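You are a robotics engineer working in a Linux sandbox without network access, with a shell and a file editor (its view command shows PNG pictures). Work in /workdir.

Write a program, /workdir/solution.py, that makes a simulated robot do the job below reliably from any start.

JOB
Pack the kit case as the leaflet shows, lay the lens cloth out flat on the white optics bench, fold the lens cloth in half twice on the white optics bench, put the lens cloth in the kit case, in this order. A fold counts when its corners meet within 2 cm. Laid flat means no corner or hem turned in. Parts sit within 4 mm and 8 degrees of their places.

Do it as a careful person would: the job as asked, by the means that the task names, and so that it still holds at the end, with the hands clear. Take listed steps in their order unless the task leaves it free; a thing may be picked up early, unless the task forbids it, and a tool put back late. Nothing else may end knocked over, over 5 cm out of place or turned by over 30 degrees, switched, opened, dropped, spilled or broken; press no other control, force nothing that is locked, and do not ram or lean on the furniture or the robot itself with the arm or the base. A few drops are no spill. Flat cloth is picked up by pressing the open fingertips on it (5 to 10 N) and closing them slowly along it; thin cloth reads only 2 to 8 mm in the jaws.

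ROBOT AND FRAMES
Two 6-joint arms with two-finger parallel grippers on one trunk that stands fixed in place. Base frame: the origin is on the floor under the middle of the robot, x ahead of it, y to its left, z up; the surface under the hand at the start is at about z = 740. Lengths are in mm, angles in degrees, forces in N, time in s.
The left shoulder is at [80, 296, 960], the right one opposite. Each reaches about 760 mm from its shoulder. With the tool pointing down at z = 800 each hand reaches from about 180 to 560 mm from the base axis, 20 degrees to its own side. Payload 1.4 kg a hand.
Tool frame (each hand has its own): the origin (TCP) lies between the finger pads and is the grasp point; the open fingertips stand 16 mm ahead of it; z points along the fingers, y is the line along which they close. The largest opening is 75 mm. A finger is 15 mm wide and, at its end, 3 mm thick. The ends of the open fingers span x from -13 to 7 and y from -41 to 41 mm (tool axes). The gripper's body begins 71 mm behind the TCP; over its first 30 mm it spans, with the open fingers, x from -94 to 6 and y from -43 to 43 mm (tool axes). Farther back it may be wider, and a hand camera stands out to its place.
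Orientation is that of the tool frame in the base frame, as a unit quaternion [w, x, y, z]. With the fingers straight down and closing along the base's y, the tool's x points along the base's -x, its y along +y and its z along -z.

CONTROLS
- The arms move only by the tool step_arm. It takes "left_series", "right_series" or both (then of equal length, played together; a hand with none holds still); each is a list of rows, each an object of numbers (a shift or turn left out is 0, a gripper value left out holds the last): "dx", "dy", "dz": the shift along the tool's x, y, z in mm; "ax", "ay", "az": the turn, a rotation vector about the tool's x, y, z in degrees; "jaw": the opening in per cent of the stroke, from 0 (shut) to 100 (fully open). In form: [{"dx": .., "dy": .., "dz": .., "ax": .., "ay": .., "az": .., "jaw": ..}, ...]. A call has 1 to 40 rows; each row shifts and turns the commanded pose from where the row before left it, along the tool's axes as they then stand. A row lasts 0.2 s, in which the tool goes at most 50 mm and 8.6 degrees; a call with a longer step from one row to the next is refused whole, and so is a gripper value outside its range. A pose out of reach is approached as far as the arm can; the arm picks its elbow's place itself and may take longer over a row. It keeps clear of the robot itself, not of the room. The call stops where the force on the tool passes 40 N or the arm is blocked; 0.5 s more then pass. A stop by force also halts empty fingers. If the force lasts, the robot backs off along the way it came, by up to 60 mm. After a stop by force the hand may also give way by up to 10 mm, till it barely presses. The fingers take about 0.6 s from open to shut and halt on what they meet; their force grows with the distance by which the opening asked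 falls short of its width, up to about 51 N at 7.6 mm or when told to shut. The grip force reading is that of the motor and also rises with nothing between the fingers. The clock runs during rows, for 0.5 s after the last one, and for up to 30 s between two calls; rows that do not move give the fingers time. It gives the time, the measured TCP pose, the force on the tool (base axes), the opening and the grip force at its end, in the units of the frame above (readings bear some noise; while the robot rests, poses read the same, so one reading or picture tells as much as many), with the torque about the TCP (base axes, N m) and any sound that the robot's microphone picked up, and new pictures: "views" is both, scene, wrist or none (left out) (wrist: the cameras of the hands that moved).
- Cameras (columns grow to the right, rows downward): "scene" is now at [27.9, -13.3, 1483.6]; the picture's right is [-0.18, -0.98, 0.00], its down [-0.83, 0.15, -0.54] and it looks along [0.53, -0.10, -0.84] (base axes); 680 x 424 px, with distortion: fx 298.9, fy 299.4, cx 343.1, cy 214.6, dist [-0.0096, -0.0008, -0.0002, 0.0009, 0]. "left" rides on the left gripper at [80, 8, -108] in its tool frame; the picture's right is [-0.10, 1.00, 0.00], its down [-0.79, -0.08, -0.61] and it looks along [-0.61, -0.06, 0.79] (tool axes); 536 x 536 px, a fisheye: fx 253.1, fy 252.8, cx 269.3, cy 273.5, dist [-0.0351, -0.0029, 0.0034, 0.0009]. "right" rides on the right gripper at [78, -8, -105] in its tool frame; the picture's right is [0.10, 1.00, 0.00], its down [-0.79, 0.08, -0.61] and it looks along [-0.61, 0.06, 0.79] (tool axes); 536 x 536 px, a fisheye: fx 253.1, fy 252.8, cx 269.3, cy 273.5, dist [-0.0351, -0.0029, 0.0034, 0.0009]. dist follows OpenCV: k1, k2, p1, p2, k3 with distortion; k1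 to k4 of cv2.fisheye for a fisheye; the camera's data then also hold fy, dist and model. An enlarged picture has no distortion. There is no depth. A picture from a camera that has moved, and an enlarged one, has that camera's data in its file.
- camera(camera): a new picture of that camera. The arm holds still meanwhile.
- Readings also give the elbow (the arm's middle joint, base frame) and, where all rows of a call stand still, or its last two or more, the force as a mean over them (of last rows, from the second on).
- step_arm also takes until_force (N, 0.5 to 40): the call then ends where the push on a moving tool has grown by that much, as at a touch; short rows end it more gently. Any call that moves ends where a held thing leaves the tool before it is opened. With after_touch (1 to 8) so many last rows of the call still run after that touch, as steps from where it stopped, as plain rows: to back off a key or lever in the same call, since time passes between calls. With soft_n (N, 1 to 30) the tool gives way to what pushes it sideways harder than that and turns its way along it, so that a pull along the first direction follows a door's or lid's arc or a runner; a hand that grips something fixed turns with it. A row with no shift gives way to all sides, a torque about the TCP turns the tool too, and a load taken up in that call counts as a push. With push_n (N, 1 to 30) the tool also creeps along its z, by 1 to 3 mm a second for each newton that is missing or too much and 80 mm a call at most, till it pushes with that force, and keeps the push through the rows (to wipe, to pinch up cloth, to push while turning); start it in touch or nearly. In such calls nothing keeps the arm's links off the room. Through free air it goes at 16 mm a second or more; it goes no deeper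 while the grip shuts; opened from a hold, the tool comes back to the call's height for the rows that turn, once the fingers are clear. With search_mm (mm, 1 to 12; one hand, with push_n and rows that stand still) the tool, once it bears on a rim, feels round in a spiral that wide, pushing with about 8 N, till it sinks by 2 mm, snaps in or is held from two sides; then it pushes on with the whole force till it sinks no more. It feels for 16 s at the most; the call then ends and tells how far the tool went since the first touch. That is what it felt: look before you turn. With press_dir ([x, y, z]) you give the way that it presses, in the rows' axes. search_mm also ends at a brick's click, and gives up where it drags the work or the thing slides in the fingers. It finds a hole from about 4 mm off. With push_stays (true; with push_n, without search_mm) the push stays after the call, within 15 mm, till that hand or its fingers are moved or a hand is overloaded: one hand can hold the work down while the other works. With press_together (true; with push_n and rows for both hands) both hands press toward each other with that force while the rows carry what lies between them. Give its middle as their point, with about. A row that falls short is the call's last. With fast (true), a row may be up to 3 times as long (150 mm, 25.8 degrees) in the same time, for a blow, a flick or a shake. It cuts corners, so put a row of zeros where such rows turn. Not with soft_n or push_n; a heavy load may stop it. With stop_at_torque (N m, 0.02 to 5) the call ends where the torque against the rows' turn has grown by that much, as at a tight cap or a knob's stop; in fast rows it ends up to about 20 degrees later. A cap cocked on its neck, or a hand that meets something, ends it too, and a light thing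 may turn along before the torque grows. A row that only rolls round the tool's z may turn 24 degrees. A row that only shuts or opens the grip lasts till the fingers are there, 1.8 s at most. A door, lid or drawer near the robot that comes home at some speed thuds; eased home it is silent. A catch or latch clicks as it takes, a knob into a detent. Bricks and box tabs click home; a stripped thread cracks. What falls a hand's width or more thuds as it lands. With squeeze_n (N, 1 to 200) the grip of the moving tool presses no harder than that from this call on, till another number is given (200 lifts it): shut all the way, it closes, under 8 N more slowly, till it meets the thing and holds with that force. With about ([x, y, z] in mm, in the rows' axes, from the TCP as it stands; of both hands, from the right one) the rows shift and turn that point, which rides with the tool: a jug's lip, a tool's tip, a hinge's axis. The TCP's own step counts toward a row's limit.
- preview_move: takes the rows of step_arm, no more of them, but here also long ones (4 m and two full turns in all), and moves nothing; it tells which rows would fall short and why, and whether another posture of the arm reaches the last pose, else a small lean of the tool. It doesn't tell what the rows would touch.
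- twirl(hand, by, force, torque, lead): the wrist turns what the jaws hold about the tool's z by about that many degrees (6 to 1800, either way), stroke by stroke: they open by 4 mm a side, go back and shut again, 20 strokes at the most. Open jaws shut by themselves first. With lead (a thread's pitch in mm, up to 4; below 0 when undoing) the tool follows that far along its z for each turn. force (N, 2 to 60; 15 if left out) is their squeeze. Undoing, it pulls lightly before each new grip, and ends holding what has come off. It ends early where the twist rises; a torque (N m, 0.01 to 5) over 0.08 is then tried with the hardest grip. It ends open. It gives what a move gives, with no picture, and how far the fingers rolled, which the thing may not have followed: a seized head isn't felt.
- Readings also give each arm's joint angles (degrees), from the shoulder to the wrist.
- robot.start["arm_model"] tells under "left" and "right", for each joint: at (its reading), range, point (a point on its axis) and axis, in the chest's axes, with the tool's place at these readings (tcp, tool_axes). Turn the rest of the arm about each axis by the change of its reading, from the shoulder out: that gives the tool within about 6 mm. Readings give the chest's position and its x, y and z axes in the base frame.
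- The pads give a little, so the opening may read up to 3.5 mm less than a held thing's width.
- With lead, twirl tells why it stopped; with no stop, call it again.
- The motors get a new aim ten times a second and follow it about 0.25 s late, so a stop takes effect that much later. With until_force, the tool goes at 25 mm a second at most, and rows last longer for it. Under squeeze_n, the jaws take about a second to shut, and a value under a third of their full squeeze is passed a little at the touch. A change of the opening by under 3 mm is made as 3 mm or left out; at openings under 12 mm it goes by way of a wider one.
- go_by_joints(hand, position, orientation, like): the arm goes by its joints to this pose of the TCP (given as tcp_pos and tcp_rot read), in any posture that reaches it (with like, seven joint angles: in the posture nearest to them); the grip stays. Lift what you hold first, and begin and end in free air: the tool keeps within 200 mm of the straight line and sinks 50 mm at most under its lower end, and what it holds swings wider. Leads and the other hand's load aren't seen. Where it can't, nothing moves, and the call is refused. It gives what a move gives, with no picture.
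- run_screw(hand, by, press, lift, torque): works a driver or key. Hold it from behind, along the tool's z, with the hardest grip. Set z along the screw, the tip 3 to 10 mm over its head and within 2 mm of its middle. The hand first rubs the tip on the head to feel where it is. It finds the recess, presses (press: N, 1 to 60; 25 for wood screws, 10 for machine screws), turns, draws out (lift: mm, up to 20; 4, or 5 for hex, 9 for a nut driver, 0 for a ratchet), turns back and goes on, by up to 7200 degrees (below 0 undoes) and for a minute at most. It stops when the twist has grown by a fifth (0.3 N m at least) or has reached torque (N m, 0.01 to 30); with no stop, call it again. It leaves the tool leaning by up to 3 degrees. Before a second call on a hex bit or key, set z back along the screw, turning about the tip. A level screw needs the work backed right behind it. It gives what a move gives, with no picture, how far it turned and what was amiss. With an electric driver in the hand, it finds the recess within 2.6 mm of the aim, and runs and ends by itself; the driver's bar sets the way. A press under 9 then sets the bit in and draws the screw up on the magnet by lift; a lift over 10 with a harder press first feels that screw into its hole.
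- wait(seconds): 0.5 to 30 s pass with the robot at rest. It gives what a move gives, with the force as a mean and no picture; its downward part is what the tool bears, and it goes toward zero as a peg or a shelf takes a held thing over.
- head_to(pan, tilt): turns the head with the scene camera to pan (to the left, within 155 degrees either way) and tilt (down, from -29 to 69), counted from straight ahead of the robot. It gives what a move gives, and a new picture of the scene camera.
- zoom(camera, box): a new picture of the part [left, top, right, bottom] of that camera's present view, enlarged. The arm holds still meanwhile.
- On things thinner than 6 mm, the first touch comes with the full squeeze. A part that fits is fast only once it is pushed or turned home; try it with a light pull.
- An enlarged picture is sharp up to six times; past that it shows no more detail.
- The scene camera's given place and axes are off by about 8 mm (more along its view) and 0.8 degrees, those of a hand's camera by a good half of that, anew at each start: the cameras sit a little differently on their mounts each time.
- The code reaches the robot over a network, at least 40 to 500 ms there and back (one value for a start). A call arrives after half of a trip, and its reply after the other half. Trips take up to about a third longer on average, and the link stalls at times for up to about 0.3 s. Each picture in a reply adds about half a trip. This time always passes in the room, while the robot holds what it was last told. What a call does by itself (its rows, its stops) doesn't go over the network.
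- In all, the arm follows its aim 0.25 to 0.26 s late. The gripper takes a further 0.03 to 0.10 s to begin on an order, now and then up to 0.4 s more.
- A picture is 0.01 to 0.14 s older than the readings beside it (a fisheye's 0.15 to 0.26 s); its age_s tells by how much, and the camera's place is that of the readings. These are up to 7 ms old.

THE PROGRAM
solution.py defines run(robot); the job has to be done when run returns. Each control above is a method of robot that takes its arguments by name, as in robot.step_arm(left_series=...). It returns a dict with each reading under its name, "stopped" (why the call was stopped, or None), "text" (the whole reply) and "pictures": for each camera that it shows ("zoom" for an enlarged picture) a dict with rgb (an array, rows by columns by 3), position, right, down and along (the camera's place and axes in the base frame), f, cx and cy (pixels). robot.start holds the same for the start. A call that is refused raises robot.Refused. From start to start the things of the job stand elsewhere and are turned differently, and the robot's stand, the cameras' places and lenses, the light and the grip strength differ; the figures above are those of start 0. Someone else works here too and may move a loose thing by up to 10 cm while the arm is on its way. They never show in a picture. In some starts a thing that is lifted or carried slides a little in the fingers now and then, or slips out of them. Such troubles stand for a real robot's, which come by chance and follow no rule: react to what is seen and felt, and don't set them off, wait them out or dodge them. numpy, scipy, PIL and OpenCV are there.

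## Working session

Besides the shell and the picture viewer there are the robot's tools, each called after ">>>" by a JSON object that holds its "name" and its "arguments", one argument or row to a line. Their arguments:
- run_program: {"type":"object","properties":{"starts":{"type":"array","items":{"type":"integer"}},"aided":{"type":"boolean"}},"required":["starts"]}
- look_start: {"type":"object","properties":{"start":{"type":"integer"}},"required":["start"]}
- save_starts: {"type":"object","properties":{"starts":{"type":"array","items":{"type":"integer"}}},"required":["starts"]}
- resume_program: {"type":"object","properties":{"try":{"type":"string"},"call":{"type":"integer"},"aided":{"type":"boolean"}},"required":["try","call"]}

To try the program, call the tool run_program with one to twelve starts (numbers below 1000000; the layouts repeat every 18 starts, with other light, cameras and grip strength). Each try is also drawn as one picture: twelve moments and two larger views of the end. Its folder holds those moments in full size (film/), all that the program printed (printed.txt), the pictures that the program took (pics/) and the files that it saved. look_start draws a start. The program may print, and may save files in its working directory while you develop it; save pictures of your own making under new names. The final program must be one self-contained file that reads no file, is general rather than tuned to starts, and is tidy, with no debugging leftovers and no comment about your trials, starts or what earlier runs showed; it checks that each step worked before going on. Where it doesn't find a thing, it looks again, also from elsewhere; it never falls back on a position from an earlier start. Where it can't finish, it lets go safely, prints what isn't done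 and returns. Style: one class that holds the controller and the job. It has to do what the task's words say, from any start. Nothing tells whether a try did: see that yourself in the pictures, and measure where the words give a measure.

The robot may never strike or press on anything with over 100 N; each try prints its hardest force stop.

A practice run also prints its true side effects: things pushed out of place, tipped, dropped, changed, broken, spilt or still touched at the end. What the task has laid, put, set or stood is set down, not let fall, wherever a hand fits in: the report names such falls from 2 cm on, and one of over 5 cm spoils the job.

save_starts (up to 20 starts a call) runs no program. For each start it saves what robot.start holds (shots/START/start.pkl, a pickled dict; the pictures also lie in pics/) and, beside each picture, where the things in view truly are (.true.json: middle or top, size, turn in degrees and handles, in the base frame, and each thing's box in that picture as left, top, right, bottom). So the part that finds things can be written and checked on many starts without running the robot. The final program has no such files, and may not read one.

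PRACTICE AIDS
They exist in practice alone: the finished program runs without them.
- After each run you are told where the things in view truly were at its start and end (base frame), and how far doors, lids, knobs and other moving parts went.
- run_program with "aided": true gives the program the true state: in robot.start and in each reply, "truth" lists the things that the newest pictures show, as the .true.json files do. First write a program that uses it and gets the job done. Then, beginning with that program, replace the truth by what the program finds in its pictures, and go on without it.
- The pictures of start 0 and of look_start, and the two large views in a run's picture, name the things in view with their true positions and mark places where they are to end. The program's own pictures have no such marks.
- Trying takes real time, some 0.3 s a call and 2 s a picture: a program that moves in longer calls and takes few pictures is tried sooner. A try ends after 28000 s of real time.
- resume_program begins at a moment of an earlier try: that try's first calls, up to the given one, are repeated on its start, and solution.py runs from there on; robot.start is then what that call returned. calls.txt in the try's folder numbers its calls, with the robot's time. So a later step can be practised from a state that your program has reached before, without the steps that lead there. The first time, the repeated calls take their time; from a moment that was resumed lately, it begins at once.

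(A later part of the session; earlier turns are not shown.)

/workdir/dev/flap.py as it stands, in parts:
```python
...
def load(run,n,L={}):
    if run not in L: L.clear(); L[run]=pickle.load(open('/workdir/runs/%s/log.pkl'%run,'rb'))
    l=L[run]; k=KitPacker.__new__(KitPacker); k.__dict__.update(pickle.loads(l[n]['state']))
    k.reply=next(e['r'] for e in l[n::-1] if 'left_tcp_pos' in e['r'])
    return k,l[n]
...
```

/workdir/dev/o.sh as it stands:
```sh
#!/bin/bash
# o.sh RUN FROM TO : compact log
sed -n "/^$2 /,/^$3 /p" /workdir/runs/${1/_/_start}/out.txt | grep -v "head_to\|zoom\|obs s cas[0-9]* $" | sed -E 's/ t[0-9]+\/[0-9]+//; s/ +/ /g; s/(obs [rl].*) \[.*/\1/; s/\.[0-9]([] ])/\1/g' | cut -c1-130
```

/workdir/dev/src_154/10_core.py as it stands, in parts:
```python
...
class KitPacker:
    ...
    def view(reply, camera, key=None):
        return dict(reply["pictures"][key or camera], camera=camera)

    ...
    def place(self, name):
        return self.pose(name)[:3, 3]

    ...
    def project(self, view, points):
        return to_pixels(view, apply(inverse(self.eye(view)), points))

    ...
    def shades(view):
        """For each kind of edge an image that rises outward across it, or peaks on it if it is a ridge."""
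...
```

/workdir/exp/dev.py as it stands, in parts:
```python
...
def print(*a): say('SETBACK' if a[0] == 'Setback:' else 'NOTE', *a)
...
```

```bash
cd /workdir; cat src/20_motion.py src/90_run.py; cat exp/dev.py exp/full.py exp/e55.py
```

```text
    # ------------------------------------------------------------------ motion

    def command_for(self, hand, target):
        """The pose to ask of an arm so that its tool truly gets to the target."""
        pose = target
        for _ in range(4):
            posture = joints(hand, pose)
            pose = chain(hand, posture)[0] @ inverse(self.true_pose(hand, posture, self.mean)) @ target
        return pose

    def leeway(self, hand, target):
        return slack(hand, self.command_for(hand, target))

    def first_in_reach(self, hand, poses, margin):
        return next((pose for pose in poses if slack(hand, pose) > -19 and self.leeway(hand, pose) > margin), None)

    def leaning(self, hand, pose, margin=0):
        """The pose, leant about the fingertips as far as the reach or the trunk makes needful."""
        tip = apply(pose, TIP)
        hinges = toward(heading(tip - SHOULDER * [1, SIDE[hand], 1]) - 90), toward(90)
        leant = (frame(tip, turn(lean * hinge) @ pose[:3, :3]) @ frame(-TIP) for lean in range(0, 91, 3) for hinge in hinges)
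        reached = self.first_in_reach(hand, leant, margin)
        return pose if reached is None else reached

    def clearance(self, points, ignore=()):
        """The least distance from these points to the leaflet and to the things on the bench."""
        sheet = self.leaflet @ frame(axes=turn([0, np.degrees(np.arcsin(LEAFLET_SLOPE[0])), 0]))
        gaps = [outside_box(apply(inverse(sheet), points), (-4, -216, -100), (200, 216, 304))]
        for name in set(self.things) - set(ignore):
            local = apply(inverse(self.pose(name)), points)
            if name == "case":
                hollow = outside_box(local - TRAY, (-103, -103, -200), (103, 103, 900))
                gaps.append(np.maximum(outside_box(local, *SHAPES[name][0][[0, -1]]), -hollow))
            else:
                gaps.append(outside_box(np.c_[length(local[:, :2]), local[:, 2]], (-19, -9), (19, HEIGHT[name])))
        return np.min(gaps)

    def over_tray(self, points, margin=0):
        return np.abs(apply(inverse(self.pose("case")), points) - TRAY)[..., :2].max() < 107 + margin

    def ground(self, points):
        """The places under these points: on the bench, on the tray's floor or on the foam."""
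        local = apply(inverse(self.pose("case")), points)[..., :2]
        in_case = outside_box(local, *SHAPES["case"][0][[0, -1], :2]) < 0
        return points * [1, 1, 0] + (BENCH + in_case * np.where(local[..., 0] > 72, FOAM, TRAY[2]))[..., None] * UP

    def hand_points(self, hand, opening):
        """Points all over a hand, in its tool frame."""
        fingers = [(FINGER_END + [0, opening / 2, 0]) * [1, side, 1] for side in (1, -1)]
        return np.concatenate([filled(piece) for piece in fingers + self.hand_bulk(hand, opening)])

    def move(self, paths, pace=40, relative=False, **options):
        """Leads hands through lists of true poses.

        With relative, each arm keeps its present lag behind its command, so that small steps come true.
        """
        ways = {}
        for hand, path in paths.items():
            lag, twist = gap(self.read_pose(hand), self.aim[hand]) if relative else np.zeros((2, 3))
            commands = [self.command_for(hand, self.leaning(hand, pose)) for pose in path]
            ways[hand] = [frame(c[:3, 3] + lag, turn(twist) @ c[:3, :3]) for c in commands]
        return self.follow(ways, pace, **options)

    def follow(self, commands, pace, jaw=None, rest=0, **options):
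        """Goes through lists of commanded poses; pace is the longest row, jaw the opening in mm."""
        ways = {hand: [self.aim[hand], *way] for hand, way in commands.items()}
        rest += 3 * ("views" in options)  # A picture is older than its readings, so the arm has to settle first.
        legs = np.array([[length(np.array(gap(a, b))) for a, b in zip(way, way[1:])] for way in ways.values()])
        counts = np.ceil((legs / [pace, 8]).max((0, 2)) + 1e-6).astype(int)
        steps = {hand: [blend(a, b, (i + 1) / n) for a, b, n in zip(way, way[1:], counts) for i in range(n)]
                 + way[-1:] * rest for hand, way in ways.items()}
        for first in range(0, counts.sum() + rest, 40):
            batch = {hand: poses[first:first + 40] for hand, poses in steps.items()}
            reply = self.play(batch, [] if jaw is None else [jaw], **options)
            if reply["stopped"]:
                break
        return reply

    def play(self, steps, openings, **options):
        """Sends one call's rows and keeps track of the commanded poses."""
        series = {}
        for hand, poses in steps.items():
            poses.insert(0, self.aim[hand])
            changes = [inverse(a) @ b for a, b in zip(poses, poses[1:])]
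            rows = [np.r_[change[:3, 3], turn_vector(change[:3, :3])].round(4).tolist() for change in changes]
            series[hand + "_series"] = [dict(zip(("dx", "dy", "dz", "ax", "ay", "az"), row)) for row in rows]
            for row, opening in zip(series[hand + "_series"], openings):
                row["jaw"] = float(opening / 0.75)
        reply = self.call("step_arm", **series, **options)
        if any("out of reach" in key for key in reply):
            reply["stopped"] = reply["stopped"] or "out of reach"
        for hand, poses in steps.items():
            self.aim[hand] = poses[-1]
            if reply["stopped"]:
                self.aim[hand], self.traces[hand] = self.read_pose(hand), np.zeros((2, 0, 3))
        return reply

    def realign(self, hand):
        """After a stop the commanded pose is not known well; it is fitted to the poses read in free air since."""
        marks = 50 * np.r_[np.eye(3), -np.eye(3)]
        aimed, read = (np.r_[earlier[-90:], apply(pose, marks)]
                       for earlier, pose in zip(self.traces[hand], (self.aim[hand], self.read_pose(hand))))
        left, _, right = np.linalg.svd((read - read.mean(0)).T @ (aimed - aimed.mean(0)))
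        fix = frame(read.mean(0), left @ right) @ frame(-aimed.mean(0))
        self.aim[hand], self.traces[hand] = fix @ self.aim[hand], (apply(fix, aimed), read)

    def go(self, hand, *poses, **options):
        return self.move({hand: poses}, **options)

    def travel(self, paths, **options):
        """A move that ends in free air, where the readings tell what the arms have been commanded."""
        reply = self.move(paths, **options)
        if reply["stopped"]:
            raise Setback("the move was stopped: " + reply["stopped"])
        for hand in set(paths) & set(self.traces):
            self.realign(hand)
        return reply

    def loaded(self, hand, pose, point, force):
        """The command under which the soft arm stays in a pose while a point of its tool presses down with a force."""
        command = self.command_for(hand, pose)
        posture = joints(hand, command)
        _, pivots, axes = chain(hand, posture)
        return chain(hand, posture - force * np.cross(axes, apply(command, point) - pivots)[:, 2] / STIFFNESS)[0]

    def press(self, poses, point, forces, **options):
        """Hands press straight down with one force after the other; point is where, in the tool frame."""
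        steps = {hand: [self.loaded(hand, pose, point, force) for force in forces] for hand, pose in poses.items()}
        return self.follow(steps, 10, **options)

    def grip(self, hands, *openings, **options):
        rows = [{"jaw": opening / 0.75} for opening in openings]
        return self.call("step_arm", **{hand + "_series": rows for hand in hands}, **options)

    def rise(self, hands, height, **options):
        """Lifts hands straight up, to this height of the TCP at the least."""
        return self.travel({hand: [shifted(self.pose(hand), UP * max(0, height - self.place(hand)[2]))]
                            for hand in hands}, **options)

    def park(self, hands, **options):
        """Takes hands out of the scene camera's sight."""
        spots = {hand: frame([250, 520 * SIDE[hand], 980], tool_axes(30 * SIDE[hand])) for hand in hands}
        paths = {hand: [shifted(self.pose(hand), UP * max(0, 870 - self.place(hand)[2])), spot]
                 for hand, spot in spots.items() if length(spot[:3, 3] - self.place(hand)) > 50}
        if paths:
            self.travel(paths, pace=48, **options)

    # ------------------------------------------------------------------ the job

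    def free_hands(self):
        """Sets down what the hands hold and lifts them clear. The part at work has to be found anew."""
        name = self.at_work
        hand = self.things.get(name, [None])[0]
        if hand in SIDE and self.opening(hand) > self.girth - 9:
            self.rise([hand], BENCH + 100, pace=8)
            self.set_down(hand, name, self.taken_from if lying(self.taken_from) else frame(self.free_spot(hand, name)))
        self.things.pop(name, None)
        holders = [hand for hand in SIDE if name is None and self.holds_cloth(hand)]
        if holders:
            self.drop_off(holders)
        for hand in SIDE:
            if self.place(hand)[2] < BENCH + 120:
                self.grip([hand], 52, 52)
                self.rise([hand], BENCH + 130, pace=15)

    def succeeds(self, *steps):
        try:
            for step in steps:
                step()
        except (Setback, self.robot.Refused) as setback:
            print("Setback:", setback)
            return False
        return True

    def do_job(self):
        steps = [("finding the things", self.survey)]
        steps += [("packing the " + name, functools.partial(self.pack, name)) for name in PARTS]
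        steps += [("spreading, folding and stowing the cloth", self.put_cloth_away)]
        while steps and any(self.succeeds(self.free_hands, steps[0][1]) for _ in range(12)):
            self.at_work = None
            print("Done:", steps.pop(0)[0])
        if steps:
            any(self.succeeds(self.free_hands, functools.partial(self.park, SIDE)) for _ in range(3))
            print("Not done:", "; ".join(title for title, _ in steps))


def run(robot):
    KitPacker(robot).do_job()


import pickle, time, traceback
np.set_printoptions(precision=1, suppress=True, linewidth=200)
_LOG = open('out.txt', 'w')
def say(*a):
    _LOG.write(' '.join(('%.2f' % x if isinstance(x, float) else str(x)) for x in a) + '\n'); _LOG.flush()
TN = {'case': 'kit case', 'camera': 'vision camera', 'lens': 'camera lens', 'dust cap': 'dust cap', 'lens cap': 'lens cap'}
class Dev(KitPacker):
    def __init__(s, robot):
        s.log = []; s.T = {}; s.npic = 0; s.t0 = time.time()
        s.note('start', {}, robot.start)
        if 'scene' not in robot.start.get('pictures', {}): robot.start.setdefault('pictures', {})['scene'] = {}
        super().__init__(robot)
    def note(s, name, args, r):
        for t in r.get('truth') or []:
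            if 'centre' in t or 'bench' in t['name']: s.T[t['name']] = t
        s.log.append(dict(name=name, args=args, r=r))
    def state(s): return pickle.dumps({k: v for k, v in s.__dict__.items() if k not in ('robot', 'log', 'reply', 'scene')} | {'scene': {k: v for k, v in s.scene.items() if k not in ('hsv', 'shades', 'rgb')}})
    def call(s, control, **a):
        s.log[-1]['state'] = s.state()
        r = super().call(control, **a); s.note(control, a, r)
        n = len(s.log) - 1
        if control == 'step_arm':
            for h in SIDE:
                if h + '_series' in a:
                    p = s.pose(h); z = p[:3, 2]
                    say(n, 't%.0f/%.0f' % (r['t'], time.time() - s.t0), h[0], p[:3, 3], 'yaw %.0f tilt %.0f' % (heading(p[:3, 1]) - 90, np.degrees(np.arccos(-z[2]))), 'F', np.array(r[h + '_contact_force']).round().astype(int), 'op %.1f' % r[h + '_opening'],
                        ' '.join('%s=%s' % (k[:5], v) for k, v in a.items() if 'series' not in k and k not in ('press_dir', 'views')), 'REACH' * any('out of reach' in k for k in r), (r['stopped'] or '')[:60], r.get('heard', ''))
        else: say(n, control, a)
        return r
    def errors(s, names):
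        return {n: (apply(s.pose(n), UP * HEIGHT[n] / 2) - s.T[TN[n]]['centre']).round(1).tolist() for n in names if n in s.things and TN[n] in s.T}
    def observe(s, view, names=None, starts=0):
        h = view['camera']; a = s.pose(h) if h in SIDE else None
        o = super().observe(view, names, starts)
        say('    obs', h[0], ' '.join('%s%d' % (k.replace('dust cap', 'Y').replace('lens cap', 'R')[:3], 100 * v) for k, v in o.items()), np.r_[gap(a, s.pose(h))] if h in SIDE else '')
        return o
    def resume(s, run, n):
        L = pickle.load(open('/workdir/runs/%s/log.pkl' % run, 'rb')); st = pickle.loads(L[n]['state']); st.pop('t0'); st.pop('npic')
        s.log = [dict(name='pad', r={})] * n + s.log
        s.__dict__.update(st); s.turning=0; s.handled|=globals().get('HANDLED',set()); s.front_edge=globals().get('EDGE',s.front_edge); s.scene['rgb'] = np.zeros((424, 680, 3), np.uint8)
    def save(s):
        s.log[-1]['state'] = s.state(); pickle.dump(s.log, open('log.pkl', 'wb'))
def run(robot):
    k = Dev(robot)
    try: main(k)
    except Exception: say(traceback.format_exc()); print('EXC')
    finally: k.save()
def _cl(s, tag='', at=None, half=230):
    at = np.array([420, 60, 740.]) if at is None else np.array(at, float)
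    v = s.close_up(at + box((-half, half), (-half, half), (0,))); t = s.T['lens cloth']; s.npic += 1
    im = v['rgb'][..., ::-1].copy(); cv2.putText(im, '%d %s' % (len(s.log) - 1, tag), (5, 22), 0, .8, (255, 0, 0), 2); cv2.imwrite('c%02d.png' % s.npic, im)
    c = np.array(t['own_corners']) + (s.place('case') - s.T['kit case']['centre']) * [1, 1, 0]
    say('CLOTH', len(s.log) - 1, tag, c.round().astype(int).tolist(), t['lies_open'], t['top_z'], 'sides', length(c - np.roll(c, -1, 0)).round(), {k: v for k, v in t.items() if k not in ('name', 'centre', 'corners', 'top_z', 'own_corners', 'lies_open', 'box')} or '')
    return c
Dev.cl = _cl
def _w(s, hand, tag='', half=65):
    c = s.project(s.view(s.robot.start, hand) if 0 else s.picture(hand), s.tip(hand)).astype(int).tolist() if 0 else [265 if hand == 'left' else 273, 265]
    v = s.view(s.call('zoom', camera=hand, box=[c[0] - half, c[1] - half, c[0] + half, c[1] + half]), hand, 'zoom'); s.npic += 1
    im = cv2.resize(v['rgb'][..., ::-1], (680, 680))[128:552].copy(); cv2.putText(im, '%d %s' % (len(s.log) - 1, tag), (5, 42), 0, 1.2, (255, 0, 0), 2); cv2.imwrite('c%02d.png' % s.npic, im)
Dev.w = _w
def _wf(s, v, tag=''):
    im = cv2.resize(v['rgb'][..., ::-1], (680, 680))[20:444].copy(); s.npic += 1; cv2.putText(im, '%d %s' % (len(s.log) - 1, tag), (5, 42), 0, 1.2, (255, 120, 0), 2); cv2.imwrite('c%02d.png' % s.npic, im)
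Dev.wf = _wf
def _top(s, tag, at, half=170):
    c = s.cl(tag, at, half); v = s.view(s.log[-1]['r'], 'scene', 'zoom'); sc = 212 / half
    P = grid(at[0] - (np.arange(424) - 212) / sc, at[1] - (np.arange(680) - 340) / sc, 744); u = s.project(v, P).astype(np.float32)
    im = cv2.remap(v['rgb'][..., ::-1].copy(), u[..., 0], u[..., 1], cv2.INTER_CUBIC)
    for i, p in enumerate(c): cv2.circle(im, (int(340 - (p[1] - at[1]) * sc), int(212 - (p[0] - at[0]) * sc)), 3, [(255, 0, 0), (0, 255, 0), (255, 255, 0), (255, 0, 255)][i], -1)
    cv2.putText(im, '%d %s' % (len(s.log) - 1, tag), (5, 22), 0, .8, (255, 0, 0), 2); cv2.imwrite('c%02d.png' % s.npic, im); return c
Dev.top = _top
def variant(*options):
    n = int(open('/tmp/variant').read()); open('/tmp/variant', 'w').write(str(n + 1)); say('NOTE variant', options[n]); return options[n]
def _look(s, hands=tuple(SIDE)):
    v = KitPacker.look_at_cloth(s, hands); t = s.T.get('lens cloth'); P = s.hem(v)[0]; s.npic += 1
    at = (P.min(0) + P.max(0)) / 2; sc = min(424 / (np.ptp(P[:, 0]) + 50), 680 / (np.ptp(P[:, 1]) + 50))
    u = s.project(v, grid(at[0] - (np.arange(424) - 212) / sc, at[1] - (np.arange(680) - 340) / sc, 742)).astype(np.float32)
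    im = cv2.remap(v['rgb'][..., ::-1].copy(), u[..., 0], u[..., 1], cv2.INTER_CUBIC); px = lambda p: (int(340 - (p[1] - at[1]) * sc), int(212 - (p[0] - at[0]) * sc))
    for c in s.corners(v): cv2.line(im, px(c.tip + 4 * toward(c.out)), px(c.tip + 14 * toward(c.out)), (0, 0, 0), 2); cv2.putText(im, '%.0f' % c.flaw, px(c.tip + 18 * toward(c.out)), 0, .7, (0, 0, 0), 2)
    note = ''
    if t:
        c = np.array(t['own_corners']) + (s.place('case') - s.T['kit case']['centre']) * [1, 1, 0]
        for i, p in enumerate(c): cv2.circle(im, px(p), 5, [(255, 0, 0), (0, 255, 0), (255, 255, 0), (255, 0, 255)][i], -1)
        note = 'open %.2f sides %s z %s' % (t['lies_open'], length(c - np.roll(c, -1, 0)).round().astype(int), (c[:, 2] - 740).astype(int))
    sh = s.sheet(v) if len(hands) == 2 else None
    if sh: m = s.measure(v, sh); note += ' seen %s %.0f %s' % (m[0].round().astype(int), m[1], np.round([c.flaw for c in sh]).astype(int))
    say('CLOTH', len(s.log) - 1, note, 'x %.0f..%.0f' % (P[:, 0].min(), P[:, 0].max()))
    cv2.putText(im, '%d' % (len(s.log) - 1), (50, 26), 0, 1, (255, 0, 0), 2); cv2.imwrite('c%02d.png' % s.npic, im); return v
Dev.look_at_cloth = _look
def _pinch(s, grasps, *a):
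    r = KitPacker.pinch(s, grasps, *a)
    say('NOTE pinch', len(s.log) - 1, *['%s %s yaw %.0f tilt %.0f op %.1f' % (h[0], s.tip(h).round().astype(int), s.yaw(h), np.degrees(np.arccos(-s.pose(h)[2, 2])), s.opening(h)) for h in grasps]); return r
Dev.pinch = _pinch
def _auto(s):
    """resume: finds the run and call by the robot's time and pose"""
    import glob, os
    r0 = s.robot.start
    for run in open('/tmp/resume_from').read().split():
        L = pickle.load(open('/workdir/runs/%s/log.pkl' % run, 'rb'))
        n = [i for i, e in enumerate(L) if 'state' in e and abs(e['r'].get('t', -9) - r0['t']) < 0.3 and e['r'].get('left_tcp_pos', r0['left_tcp_pos']) == r0['left_tcp_pos']]
        if n: return s.resume(run, n[-1])
def _snap(s, tag=''):
    if s.scene['rgb'].max() == 0 or abs(heading(s.scene['along'])) > 20: s.face([450, 60, 740])
    v = s.view(s.call('zoom', camera='scene', box=[150, 60, 590, 334]), 'scene', 'zoom'); s.npic += 1; t = s.T['lens cloth']
    im = v['rgb'][..., ::-1].copy(); cv2.putText(im, '%d %s' % (len(s.log) - 1, tag), (50, 26), 0, 1, (255, 0, 0), 2); cv2.imwrite('c%02d.png' % s.npic, im)
    say('CLOTH', len(s.log) - 1, tag, (np.array(t['own_corners']) + (s.place('case') - s.T['kit case']['centre']) * [1, 1, 0]).round().astype(int).tolist())
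Dev.snap = _snap
def film(*names):
    for name in names:
        def f(s, *a, _f=getattr(Dev, name), _n=name, **k):
            r = _f(s, *a, **k); keep = s.reply; s.snap(_n); s.reply = keep; return r
        setattr(Dev, name, f)
def print(*a): say('SETBACK' if a[0] == 'Setback:' else 'NOTE', *a)
def _cf2(s, v, sh, a): r = KitPacker.is_folded(s, v, sh, a); say('NOTE folds', 2 if r else 0 if s.is_spread(v, sh) else None); return r
Dev.is_folded = _cf2
def limit(n):
    def call(s, control, _c=Dev.call, **a):
        if len(s.log) > n: raise SystemError('enough')
        return _c(s, control, **a)
    Dev.call = call
def stepwise(parts=(0,4,8,20)):
    def play(s, steps, openings, _p=Dev.play, **o):
        if 'squeeze_n' not in o: return _p(s, steps, openings, **o)
        for a,b in zip(parts,parts[1:]):
            for h in steps: s.w(h,'row%d'%a,60)
            r=_p(s,{h:v[a:b] for h,v in steps.items()},openings[a:b],**o)
        for h in steps: s.w(h,'op%.1f'%r[h+'_opening'],60)
        return r
    Dev.play=play
def flat_run(k, *cases, calls=75):
    run, n, *rest = variant(*cases); k.resume('065_start%d' % run if isinstance(run, int) else run, n); limit(n + calls)
    for d in rest: globals().update(d)
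    k.put_cloth_away()
def layers(k,tag=''):
    c=np.array(k.T['lens cloth']['own_corners']); c=c[getattr(k,'order',np.argsort(-c[:,2]))]
    out=heading(c.mean(0)-k.T['lens cloth']['centre']) if tag!='lead' else 225; d=(c-c[3])[:3]@turn((out-225)*UP); I=lambda v:' '.join('%d'%x for x in v.round())
    say('FOLD' if tag!='lead' else 'TURN',len(k.log)-1,tag,I(c[3,:2]),'| x',I(d[:,0]),'| y',I(d[:,1]),'| z',I(d[:,2]),'| pair %.0f max %.0f'%(length(c[0]-c[1]),length(c[:,None]-c).max()))
def _fold(s,sh):
    if 'lens cloth' in s.T:
        c=np.array(s.T['lens cloth']['own_corners']); far,left=((c-c.mean(0))[:,:2]>0).T
        try: s.order=[np.flatnonzero(m)[0] for m in (far&left,~far&left,~far&~left,far&~left)]; say('NOTE fold',len(s.log)-1,'z',c[s.order,2]-740)
        except IndexError: pass
    KitPacker.fold(s,sh)
Dev.fold=_fold
def _turn(s):
    if 'lens cloth' in s.T and hasattr(s,'order'):
        c=np.array(s.T['lens cloth']['own_corners'])[s.order]; say('FOLD1',len(s.log)-1,'inner-outer L',c[1]-c[0],'R',c[2]-c[3],'hem-edge %.0f'%(c[3,0]-s.front_edge))
    s.turning=1
    try: KitPacker.turn_over(s)
    finally: s.turning=0
Dev.turn_over=_turn
def _lead(s,*a,**k):
    KitPacker.lead(s,*a,**k)
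    if getattr(s,'turning',0) and 'lens cloth' in s.T: layers(s,'lead')
Dev.lead=_lead
def _look2(s,*a,_f=Dev.look_at_cloth):
    v=_f(s,*a)
    if hasattr(s,'order') and 'lens cloth' in s.T and not getattr(s,'turning',0) and s.T['lens cloth']['lies_open']<.35: layers(s)
    return v
Dev.look_at_cloth=_look2
def _sight(s,v,cs,r):
    o=KitPacker.sight(s,v,cs,r); say('NOTE sight',*['MISS' if a is b else '%s %.0f f%.0f'%((a.tip-b.tip)[:2].round(),wrap(a.out-b.out),a.flaw) for a,b in zip(o,cs)]); return o
Dev.sight=_sight
def _gather(s,grasps,poses,span,*a):
    say('NOTE land',*['%s %s'%(h[0],(s.tip(h)-apply(poses[h],TIP)).round(1)) for h in poses]); return KitPacker.gather(s,grasps,poses,span,*a)
Dev.gather=_gather

for _n in ('slant','slide','stow','spread','uncurl'):
    def _f(s,*a,_o=getattr(Dev,_n),_n=_n): say('STEP',len(s.log)-1,_n); return _o(s,*a)
    setattr(Dev,_n,_f)

def _bg(s,v,name,g):
    Dev.observe,o=KitPacker.observe,Dev.observe; t=time.time(); r=KitPacker.best_guess(s,v,name,g); Dev.observe=o
    b=s.belief(); s.restore(r[1]); say('GUESS',len(s.log)-1,name,'%.2f'%r[0],s.errors([name]).get(name),'axis',s.pose(name)[:3,2].round(2),s.things[name][0],'%.0fs'%(time.time()-t)); s.restore(b); return r
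Dev.best_guess=_bg
limit(420)
def main(k): k.do_job()
CASES=[('148_start101',36,{}),('148_start95',102,{})]
def main(k):
    run,n,g=variant(*CASES); globals().update(g); k.resume(run,n); name=k.at_work; k.handled.add(name); limit(n+110); k.girth=WIDTH[name]
    if g.get('stop',k.robot.start.get('stopped')): k.traces={'right':np.zeros((2,0,3))}; k.aim['right']=k.read_pose('right')
    say('NOTE result',any(k.succeeds(k.free_hands,functools.partial(k.pack,name)) for _ in range(2)))
```

```bash
cd /workdir; dev/o.sh 154_120 38 56; echo; dev/o.sh 154_122 38 66; ls runs/154_start120/pics | sed -n 1,200p | tail -12; ls runs/154_start122/pics | sed -n 25,45p
```

```text
38 r [ 598 -307 833] yaw 0 tilt 32 F [ 0 -1 0] op 43 
39 r [ 607. -307 873] yaw -1 tilt 28 F [3 1 0] op 70 
 obs r cas85 cam100 len80 R100 rig56
 obs s cas100 cam77 R100 
NOTE Done: packing the camera
41 r [ 550 -102 843] yaw 16 tilt 32 F [0 0 0] op 56 
 obs r cas91 cam72 len86 R100 rig97
42 r [ 552 -102 818] yaw 15 tilt 32 F [1 0 0] op 56 
 obs r cas85 cam86 len86 R100 rig100
43 r [ 553 -103 783] yaw 15 tilt 32 F [-1 0 0] op 56 
 obs r cas82 cam75 len82 R93 rig100
44 r [ 553 -103 781] yaw 15 tilt 32 F [-1 0 0] op 33 squee=30 
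45 r [ 547 -105 784] yaw 15 tilt 31 F [ 1 1 -1] op 33 
 obs r cas84 cam81 len78 R100
46 r [ 600 -413 833] yaw -15 tilt 32 F [0 1 0] op 28 
SETBACK Setback: the lens slipped in the fingers
47 r [ 598 -412 833] yaw -15 tilt 32 F [ 1 0 -1] op 28 
48 r [376 -60 799. ] yaw 30 tilt 33 F [-1 -2 3] op 28 
SETBACK Setback: the lens slipped in the fingers
49 r [372 -63. 832] yaw 30 tilt 32 F [-1 0 -1] op 28 
50 r [ 333 -220 796] yaw 15 tilt 32 F [ 0 -1 2] op 28 
SETBACK Setback: the lens slipped in the fingers
51 r [ 327 -219 834] yaw 15 tilt 31 F [ 1 -1 -2] op 28 
52 r [415. -61 799] yaw 29 tilt 33 F [-1 -1 1] op 28 
SETBACK Setback: the lens slipped in the fingers
53 r [409 -63 831] yaw 30 tilt 32 F [ 0 -1 0] op 28 
54 r [455 -97 800. ] yaw 30 tilt 33 F [-1 0 0] op 28 
SETBACK Setback: the lens slipped in the fingers
55 r [448 -99. 831] yaw 30 tilt 32 F [ 0 0 -2] op 28 
56 r [380 -59 798. ] yaw 30 tilt 34 F [1 0 1] op 28 

38 r [ 499 -302 784] yaw 0 tilt 21 F [0 0 0] op 42 
39 r [ 498 -302 836] yaw 0 tilt 21 F [ 0 0 -2] op 42 
40 r [ 505 -301 874] yaw 0 tilt 22 F [0 0 0] op 69 
 obs r cas82 cam100 len85 R100 rig75
 obs s cas85 cam88 len100 
NOTE Done: packing the camera
42 r [ 530 -166 846] yaw 15 tilt 22 F [0 0 0] op 56 
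 obs r cas90 cam61 len90 R100 rig51
43 r [ 529 -166 819] yaw 15 tilt 22 F [0 0 2] op 56 
 obs r cas97 cam50 len89 R98 rig51
44 r [ 530 -165 783] yaw 15 tilt 22 F [0 0 1] op 56 
 obs r cas100 cam54 len76 R94 rig100
45 r [ 528 -165 781] yaw 15 tilt 22 F [-1 0 1] op 33 squee=30 
46 r [ 523 -168 788] yaw 15 tilt 20 F [-1 1 -2] op 33 
 obs r cas51 cam37 len85 R98
47 r [ 504 -384 852] yaw -12 tilt 23 F [-1 1 0] op 13 stopped in row 14 (right hand): the held thing left the tool 
SETBACK Setback: the move was stopped: stopped in row 14 (right hand): the held thing left the tool; the commanded pose is now the
48 r [ 504 -384 852] yaw -12 tilt 23 F [1 0 0] op 52 
49 r [ 502 -383 863] yaw -12 tilt 23 F [-1 0 -1] op 52 
50 r [ 250 -518 981] yaw -30 tilt 3 F [ 0 0 -2] op 52 
GUESS 53 lens 0.26 [-235.6, -97.2, -30] axis [-1. 0. 0.] None 8s
GUESS 54 lens 0.24 [250.1, 926.3, -34] axis [1. 0. 0.] None 16s
GUESS 55 lens 0.12 [-9.2, 92.0, -6] axis [0 0 0. ] None 6s
GUESS 56 lens 0.23 [149.3, 926.3, -34] axis [1. 0. 0.] None 12s
GUESS 57 lens 0.11 [1.3, -49.5, 2] axis [0. 0. 1.] None 6s
GUESS 60 lens 0.31 [-232.5, -96.5, -30] axis [-1. 0. 0.] None 3s
GUESS 61 lens 0.15 [3.0, 100.0, 2] axis [0. 0. 1.] None 7s
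GUESS 63 lens 0.23 [258.6, 921.8, -34] axis [1. 0. 0.] None 4s
GUESS 65 lens 0.00 [-18.0, 97.0, 2] axis [0. 0. 1.] None 11s
054_right.json
054_right.png
055_zoom.json
055_zoom.png
056_right.json
056_right.png
058_right.json
058_right.png
059_right.json
059_right.png
062_right.json
062_right.png
013_left.json
013_left.png
014_left.json
014_left.png
016_left.json
016_left.png
019_right.json
019_right.png
020_right.json
020_right.png
022_right.json
022_right.png
024_right.json
024_right.png
025_right.json
025_right.png
028_scene.json
028_scene.png
029_zoom.json
029_zoom.png
030_zoom.json
```

```bash
cd /workdir; cat dev/pics.py; cat dev/flap.py | head -30; ls runs/154_start120/ runs/154_start120/pics | tail -40 | tr '\n' ' '; cat runs/154_start122/calls.txt | sed -n 44,60p | cut -c1-150
```

```text
exec(open('/workdir/dev/flap.py').read().split("if __name")[0])
ims=[]
for a in sys.argv[1:]:
    run,n=a.split('@'); k,e=load(run.replace('_','_start'),int(n))
    for key,p in e['r']['pictures'].items():
        im=p['rgb'][...,::-1]; im=cv2.resize(im,(im.shape[1]*400//im.shape[0],400)); cv2.putText(im,a,(5,20),0,.6,(255,0,0),2); ims.append(im)
cv2.imwrite('/workdir/dev/m.png',np.hstack(ims))
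import sys,pickle,glob,re
exec(''.join(open(f).read() for f in sorted(glob.glob('/workdir/src/[0-9]*.py'))))
np.set_printoptions(precision=0,suppress=True)
def load(run,n,L={}):
    if run not in L: L.clear(); L[run]=pickle.load(open('/workdir/runs/%s/log.pkl'%run,'rb'))
    l=L[run]; k=KitPacker.__new__(KitPacker); k.__dict__.update(pickle.loads(l[n]['state']))
    k.reply=next(e['r'] for e in l[n::-1] if 'left_tcp_pos' in e['r'])
    return k,l[n]
def top(k,v,at,sc=4,size=(400,400),marks=True):
    H,W=size; u=k.project(v,grid(at[0]-(np.arange(H)-H/2)/sc,at[1]-(np.arange(W)-W/2)/sc,742)).astype(np.float32)
    im=cv2.remap(v['rgb'][...,::-1].copy(),u[...,0],u[...,1],cv2.INTER_CUBIC); px=lambda p:(int(W/2-(p[1]-at[1])*sc),int(H/2-(p[0]-at[0])*sc))
    return im,px
def truth(k): return (np.array(k.T['lens cloth']['own_corners'])+(k.place('case')-k.T['kit case']['centre'])*[1,1,0])[k.order]
if __name__=='__main__':
    ims=[]
    for run in sys.argv[1:]:
        t=open('/workdir/runs/%s/out.txt'%run).read().split('\n'); i=[j for j,l in enumerate(t) if 'NOTE sight' in l][0]; n=int(t[i-1].split()[1])
        k,e=load(run,n); v=k.view(e['r'],'scene','zoom'); c=truth(k); im,px=top(k,v,c.mean(0),3)
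        for i,p in enumerate(c): cv2.circle(im,px(k.on_level(v,k.project(v,p),742)),3,[(255,0,0),(0,255,0),(255,255,0),(255,0,255)][i],-1)
        cv2.putText(im,run,(5,20),0,.6,(255,0,0),2); ims.append(im)
    while len(ims)%4: ims.append(ims[0]*0)
    cv2.imwrite('/workdir/dev/m.png',np.vstack([np.hstack(ims[i:i+4]) for i in range(0,len(ims),4)]))
019_right.json 019_right.png 021_right.json 021_right.png 023_right.json 023_right.png 025_right.json 025_right.png 026_right.json 026_right.png 029_scene.json 029_scene.png 030_zoom.json 030_zoom.png 031_zoom.json 031_zoom.png 032_right.json 032_right.png 034_right.json 034_right.png 035_right.json 035_right.png 038_right.json 038_right.png 041_right.json 041_right.png 042_zoom.json 042_zoom.png 054_right.json 054_right.png 055_zoom.json 055_zoom.png 056_right.json 056_right.png 058_right.json 058_right.png 059_right.json 059_right.png 062_right.json 062_right.png 44 111.8 s step_arm
45 114.7 s step_arm
46 116.5 s step_arm
47 121.0 s step_arm
48 122.2 s step_arm
49 123.2 s step_arm
50 125.4 s step_arm
51 126.5 s head_to
52 127.6 s zoom
53 128.2 s zoom
54 132.7 s zoom
55 138.3 s zoom
56 141.6 s zoom
57 146.4 s zoom
58 150.1 s head_to
59 151.2 s zoom
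60 151.8 s zoom
```

```bash
cd /workdir; python3 dev/pics.py 154_122@51 154_122@52
```

```text
(no output)
```

View /workdir/dev/m.png

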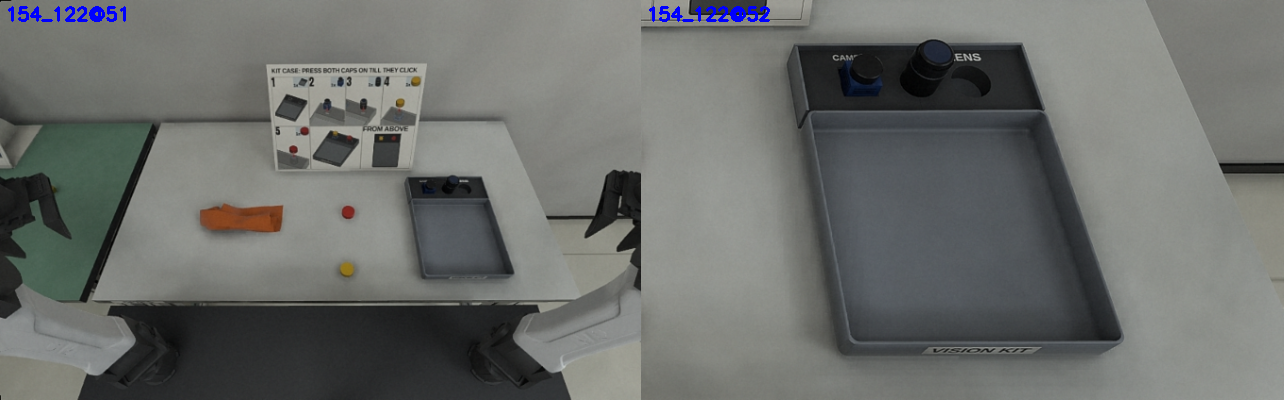

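```bash
cd /workdir; cat > dev/foam.py <<'E'
exec(open('/workdir/dev/flap.py').read().split("if __name")[0])
np.set_printoptions(precision=3,suppress=True,linewidth=200)
k,e=load('154_start122',52); v=k.view(e['r'],'scene','zoom')
print(k.T['camera lens'], k.T['kit case']['centre'], k.place('case'))
c=np.array(k.T['camera lens']['centre'])+(k.place('case')-k.T['kit case']['centre'])*[1,1,0]
u=k.project(v,c).astype(int); print(u, v['rgb'].shape)
d=k.shades(v)['dark']
print(d[u[1]+10,u[0]-50:u[0]+70:3])
print(v['rgb'][u[1]+10,u[0]-50:u[0]+70:6].T)
k,e=load('154_start122',57); v=k.view(e['r'],'scene','zoom'); d=k.shades(v)['dark']
im=np.clip(np.log(d+0.003)*60+360,0,255).astype(np.uint8)
cv2.imwrite('/workdir/dev/m.png',np.hstack([v['rgb'][...,::-1],np.dstack([im]*3)]))
E
python3 dev/foam.py
```

```text
{'name': 'camera lens', 'centre': [505.0, -358.0, 791.0], 'size': [34.0, 34.0, 50.0], 'yaw': -39.0, 'tilt': 0, 'foot_top_z': [766.0, 816.0]} [398.0, -355.0, 757.0] [ 398.186 -354.226  740.   ]
[302  71] (423, 680, 3)
[0.017 0.022 0.025 0.025 0.029 0.028 0.023 0.019 0.001 0.001 0.001 0.    0.    0.001 0.002 0.031 0.029 0.008 0.004 0.005 0.005 0.007 0.027 0.039 0.041 0.038 0.011 0.011 0.011 0.008 0.008 0.008 0.009
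 0.008 0.007 0.006 0.008 0.008 0.014 0.067]
[[23 27 29 26  5  7  3  5 25  7 11 31 35 19 15 17 18 16 16 12]
 [30 27 30 27  5  7  3  5 25  9 13 32 36 20 15 17 19 16 18 13]
 [46 29 29 28  6  7  4  5 27 10 15 34 37 21 17 18 18 16 17 14]]
```

View /workdir/dev/m.png

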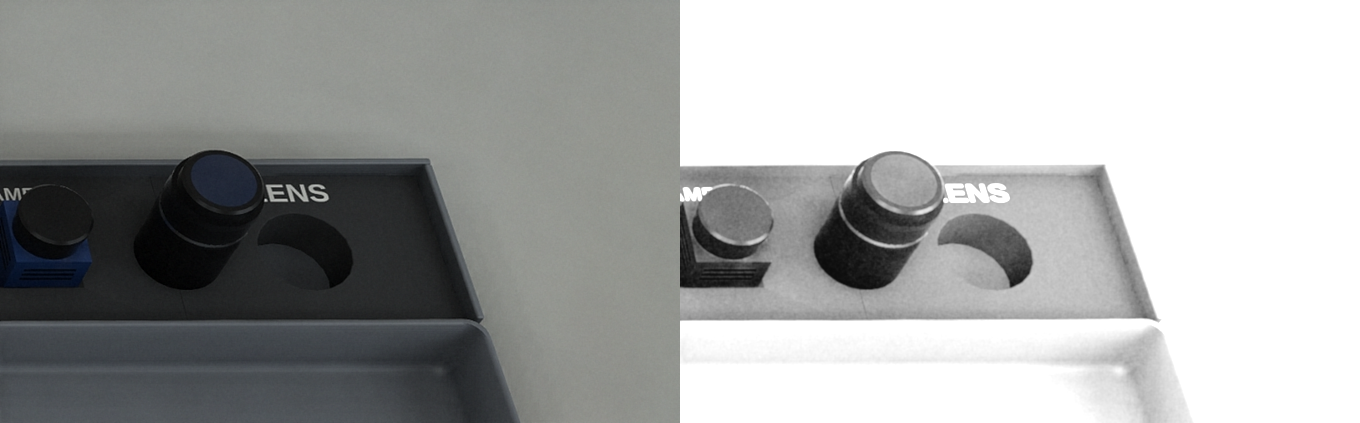

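```bash
cd /workdir; grep -n "FOAM" src/*.py | cut -c1-170; cat dev/ed.py
```

```text
src/00_head.py:157:FOAM = 28.0
src/10_core.py:262:                    free &= apart | (kind != "dark") & (apply(self.pose(name, mean), points)[:, 2] > BENCH + FOAM)
src/20_motion.py:46:        return points * [1, 1, 0] + (BENCH + in_case * np.where(local[..., 0] > 72, FOAM, TRAY[2]))[..., None] * UP
def sub(f,*pairs):
    p='/workdir/src/'+f if not f.startswith('/') else f; s=open(p).read()
    for a,b in zip(pairs[::2],pairs[1::2]):
        assert s.count(a)==1,(s.count(a),a[:80]); s=s.replace(a,b)
    open(p,'w').write(s)
def meth(f,name,new):
    """replace a whole def (method or function) by new text"""
    import re
    p='/workdir/src/'+f if not f.startswith('/') else f; s=open(p).read()
    m=re.search(r'^( *)(@staticmethod\n *)?def %s\('%name,s,re.M); ind=m.group(1)
    e=re.compile(r'\n\n+(?= {0,%d}\S)'%len(ind)).search(s,m.end())
    end=e.start() if e else len(s.rstrip('\n'))
    s=s[:m.start()]+new.strip('\n')+s[end:] if new.strip() else s[:m.start()]+s[e.end() if e else len(s):]
    open(p,'w').write(s)
import glob
def S(*pairs):
    """replace unique text in whichever src file has it"""
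    for a,b in zip(pairs[::2],pairs[1::2]):
        fs=[f for f in glob.glob('/workdir/src/[0-9]*.py') if a in open(f).read()]; assert len(fs)==1,(fs,a[:80]); sub(fs[0],a,b)
def M(name,new):
    fs=[f for f in glob.glob('/workdir/src/[0-9]*.py') if 'def %s('%name in open(f).read()]; assert len(fs)==1,(fs,name); meth(fs[0],name,new)
```

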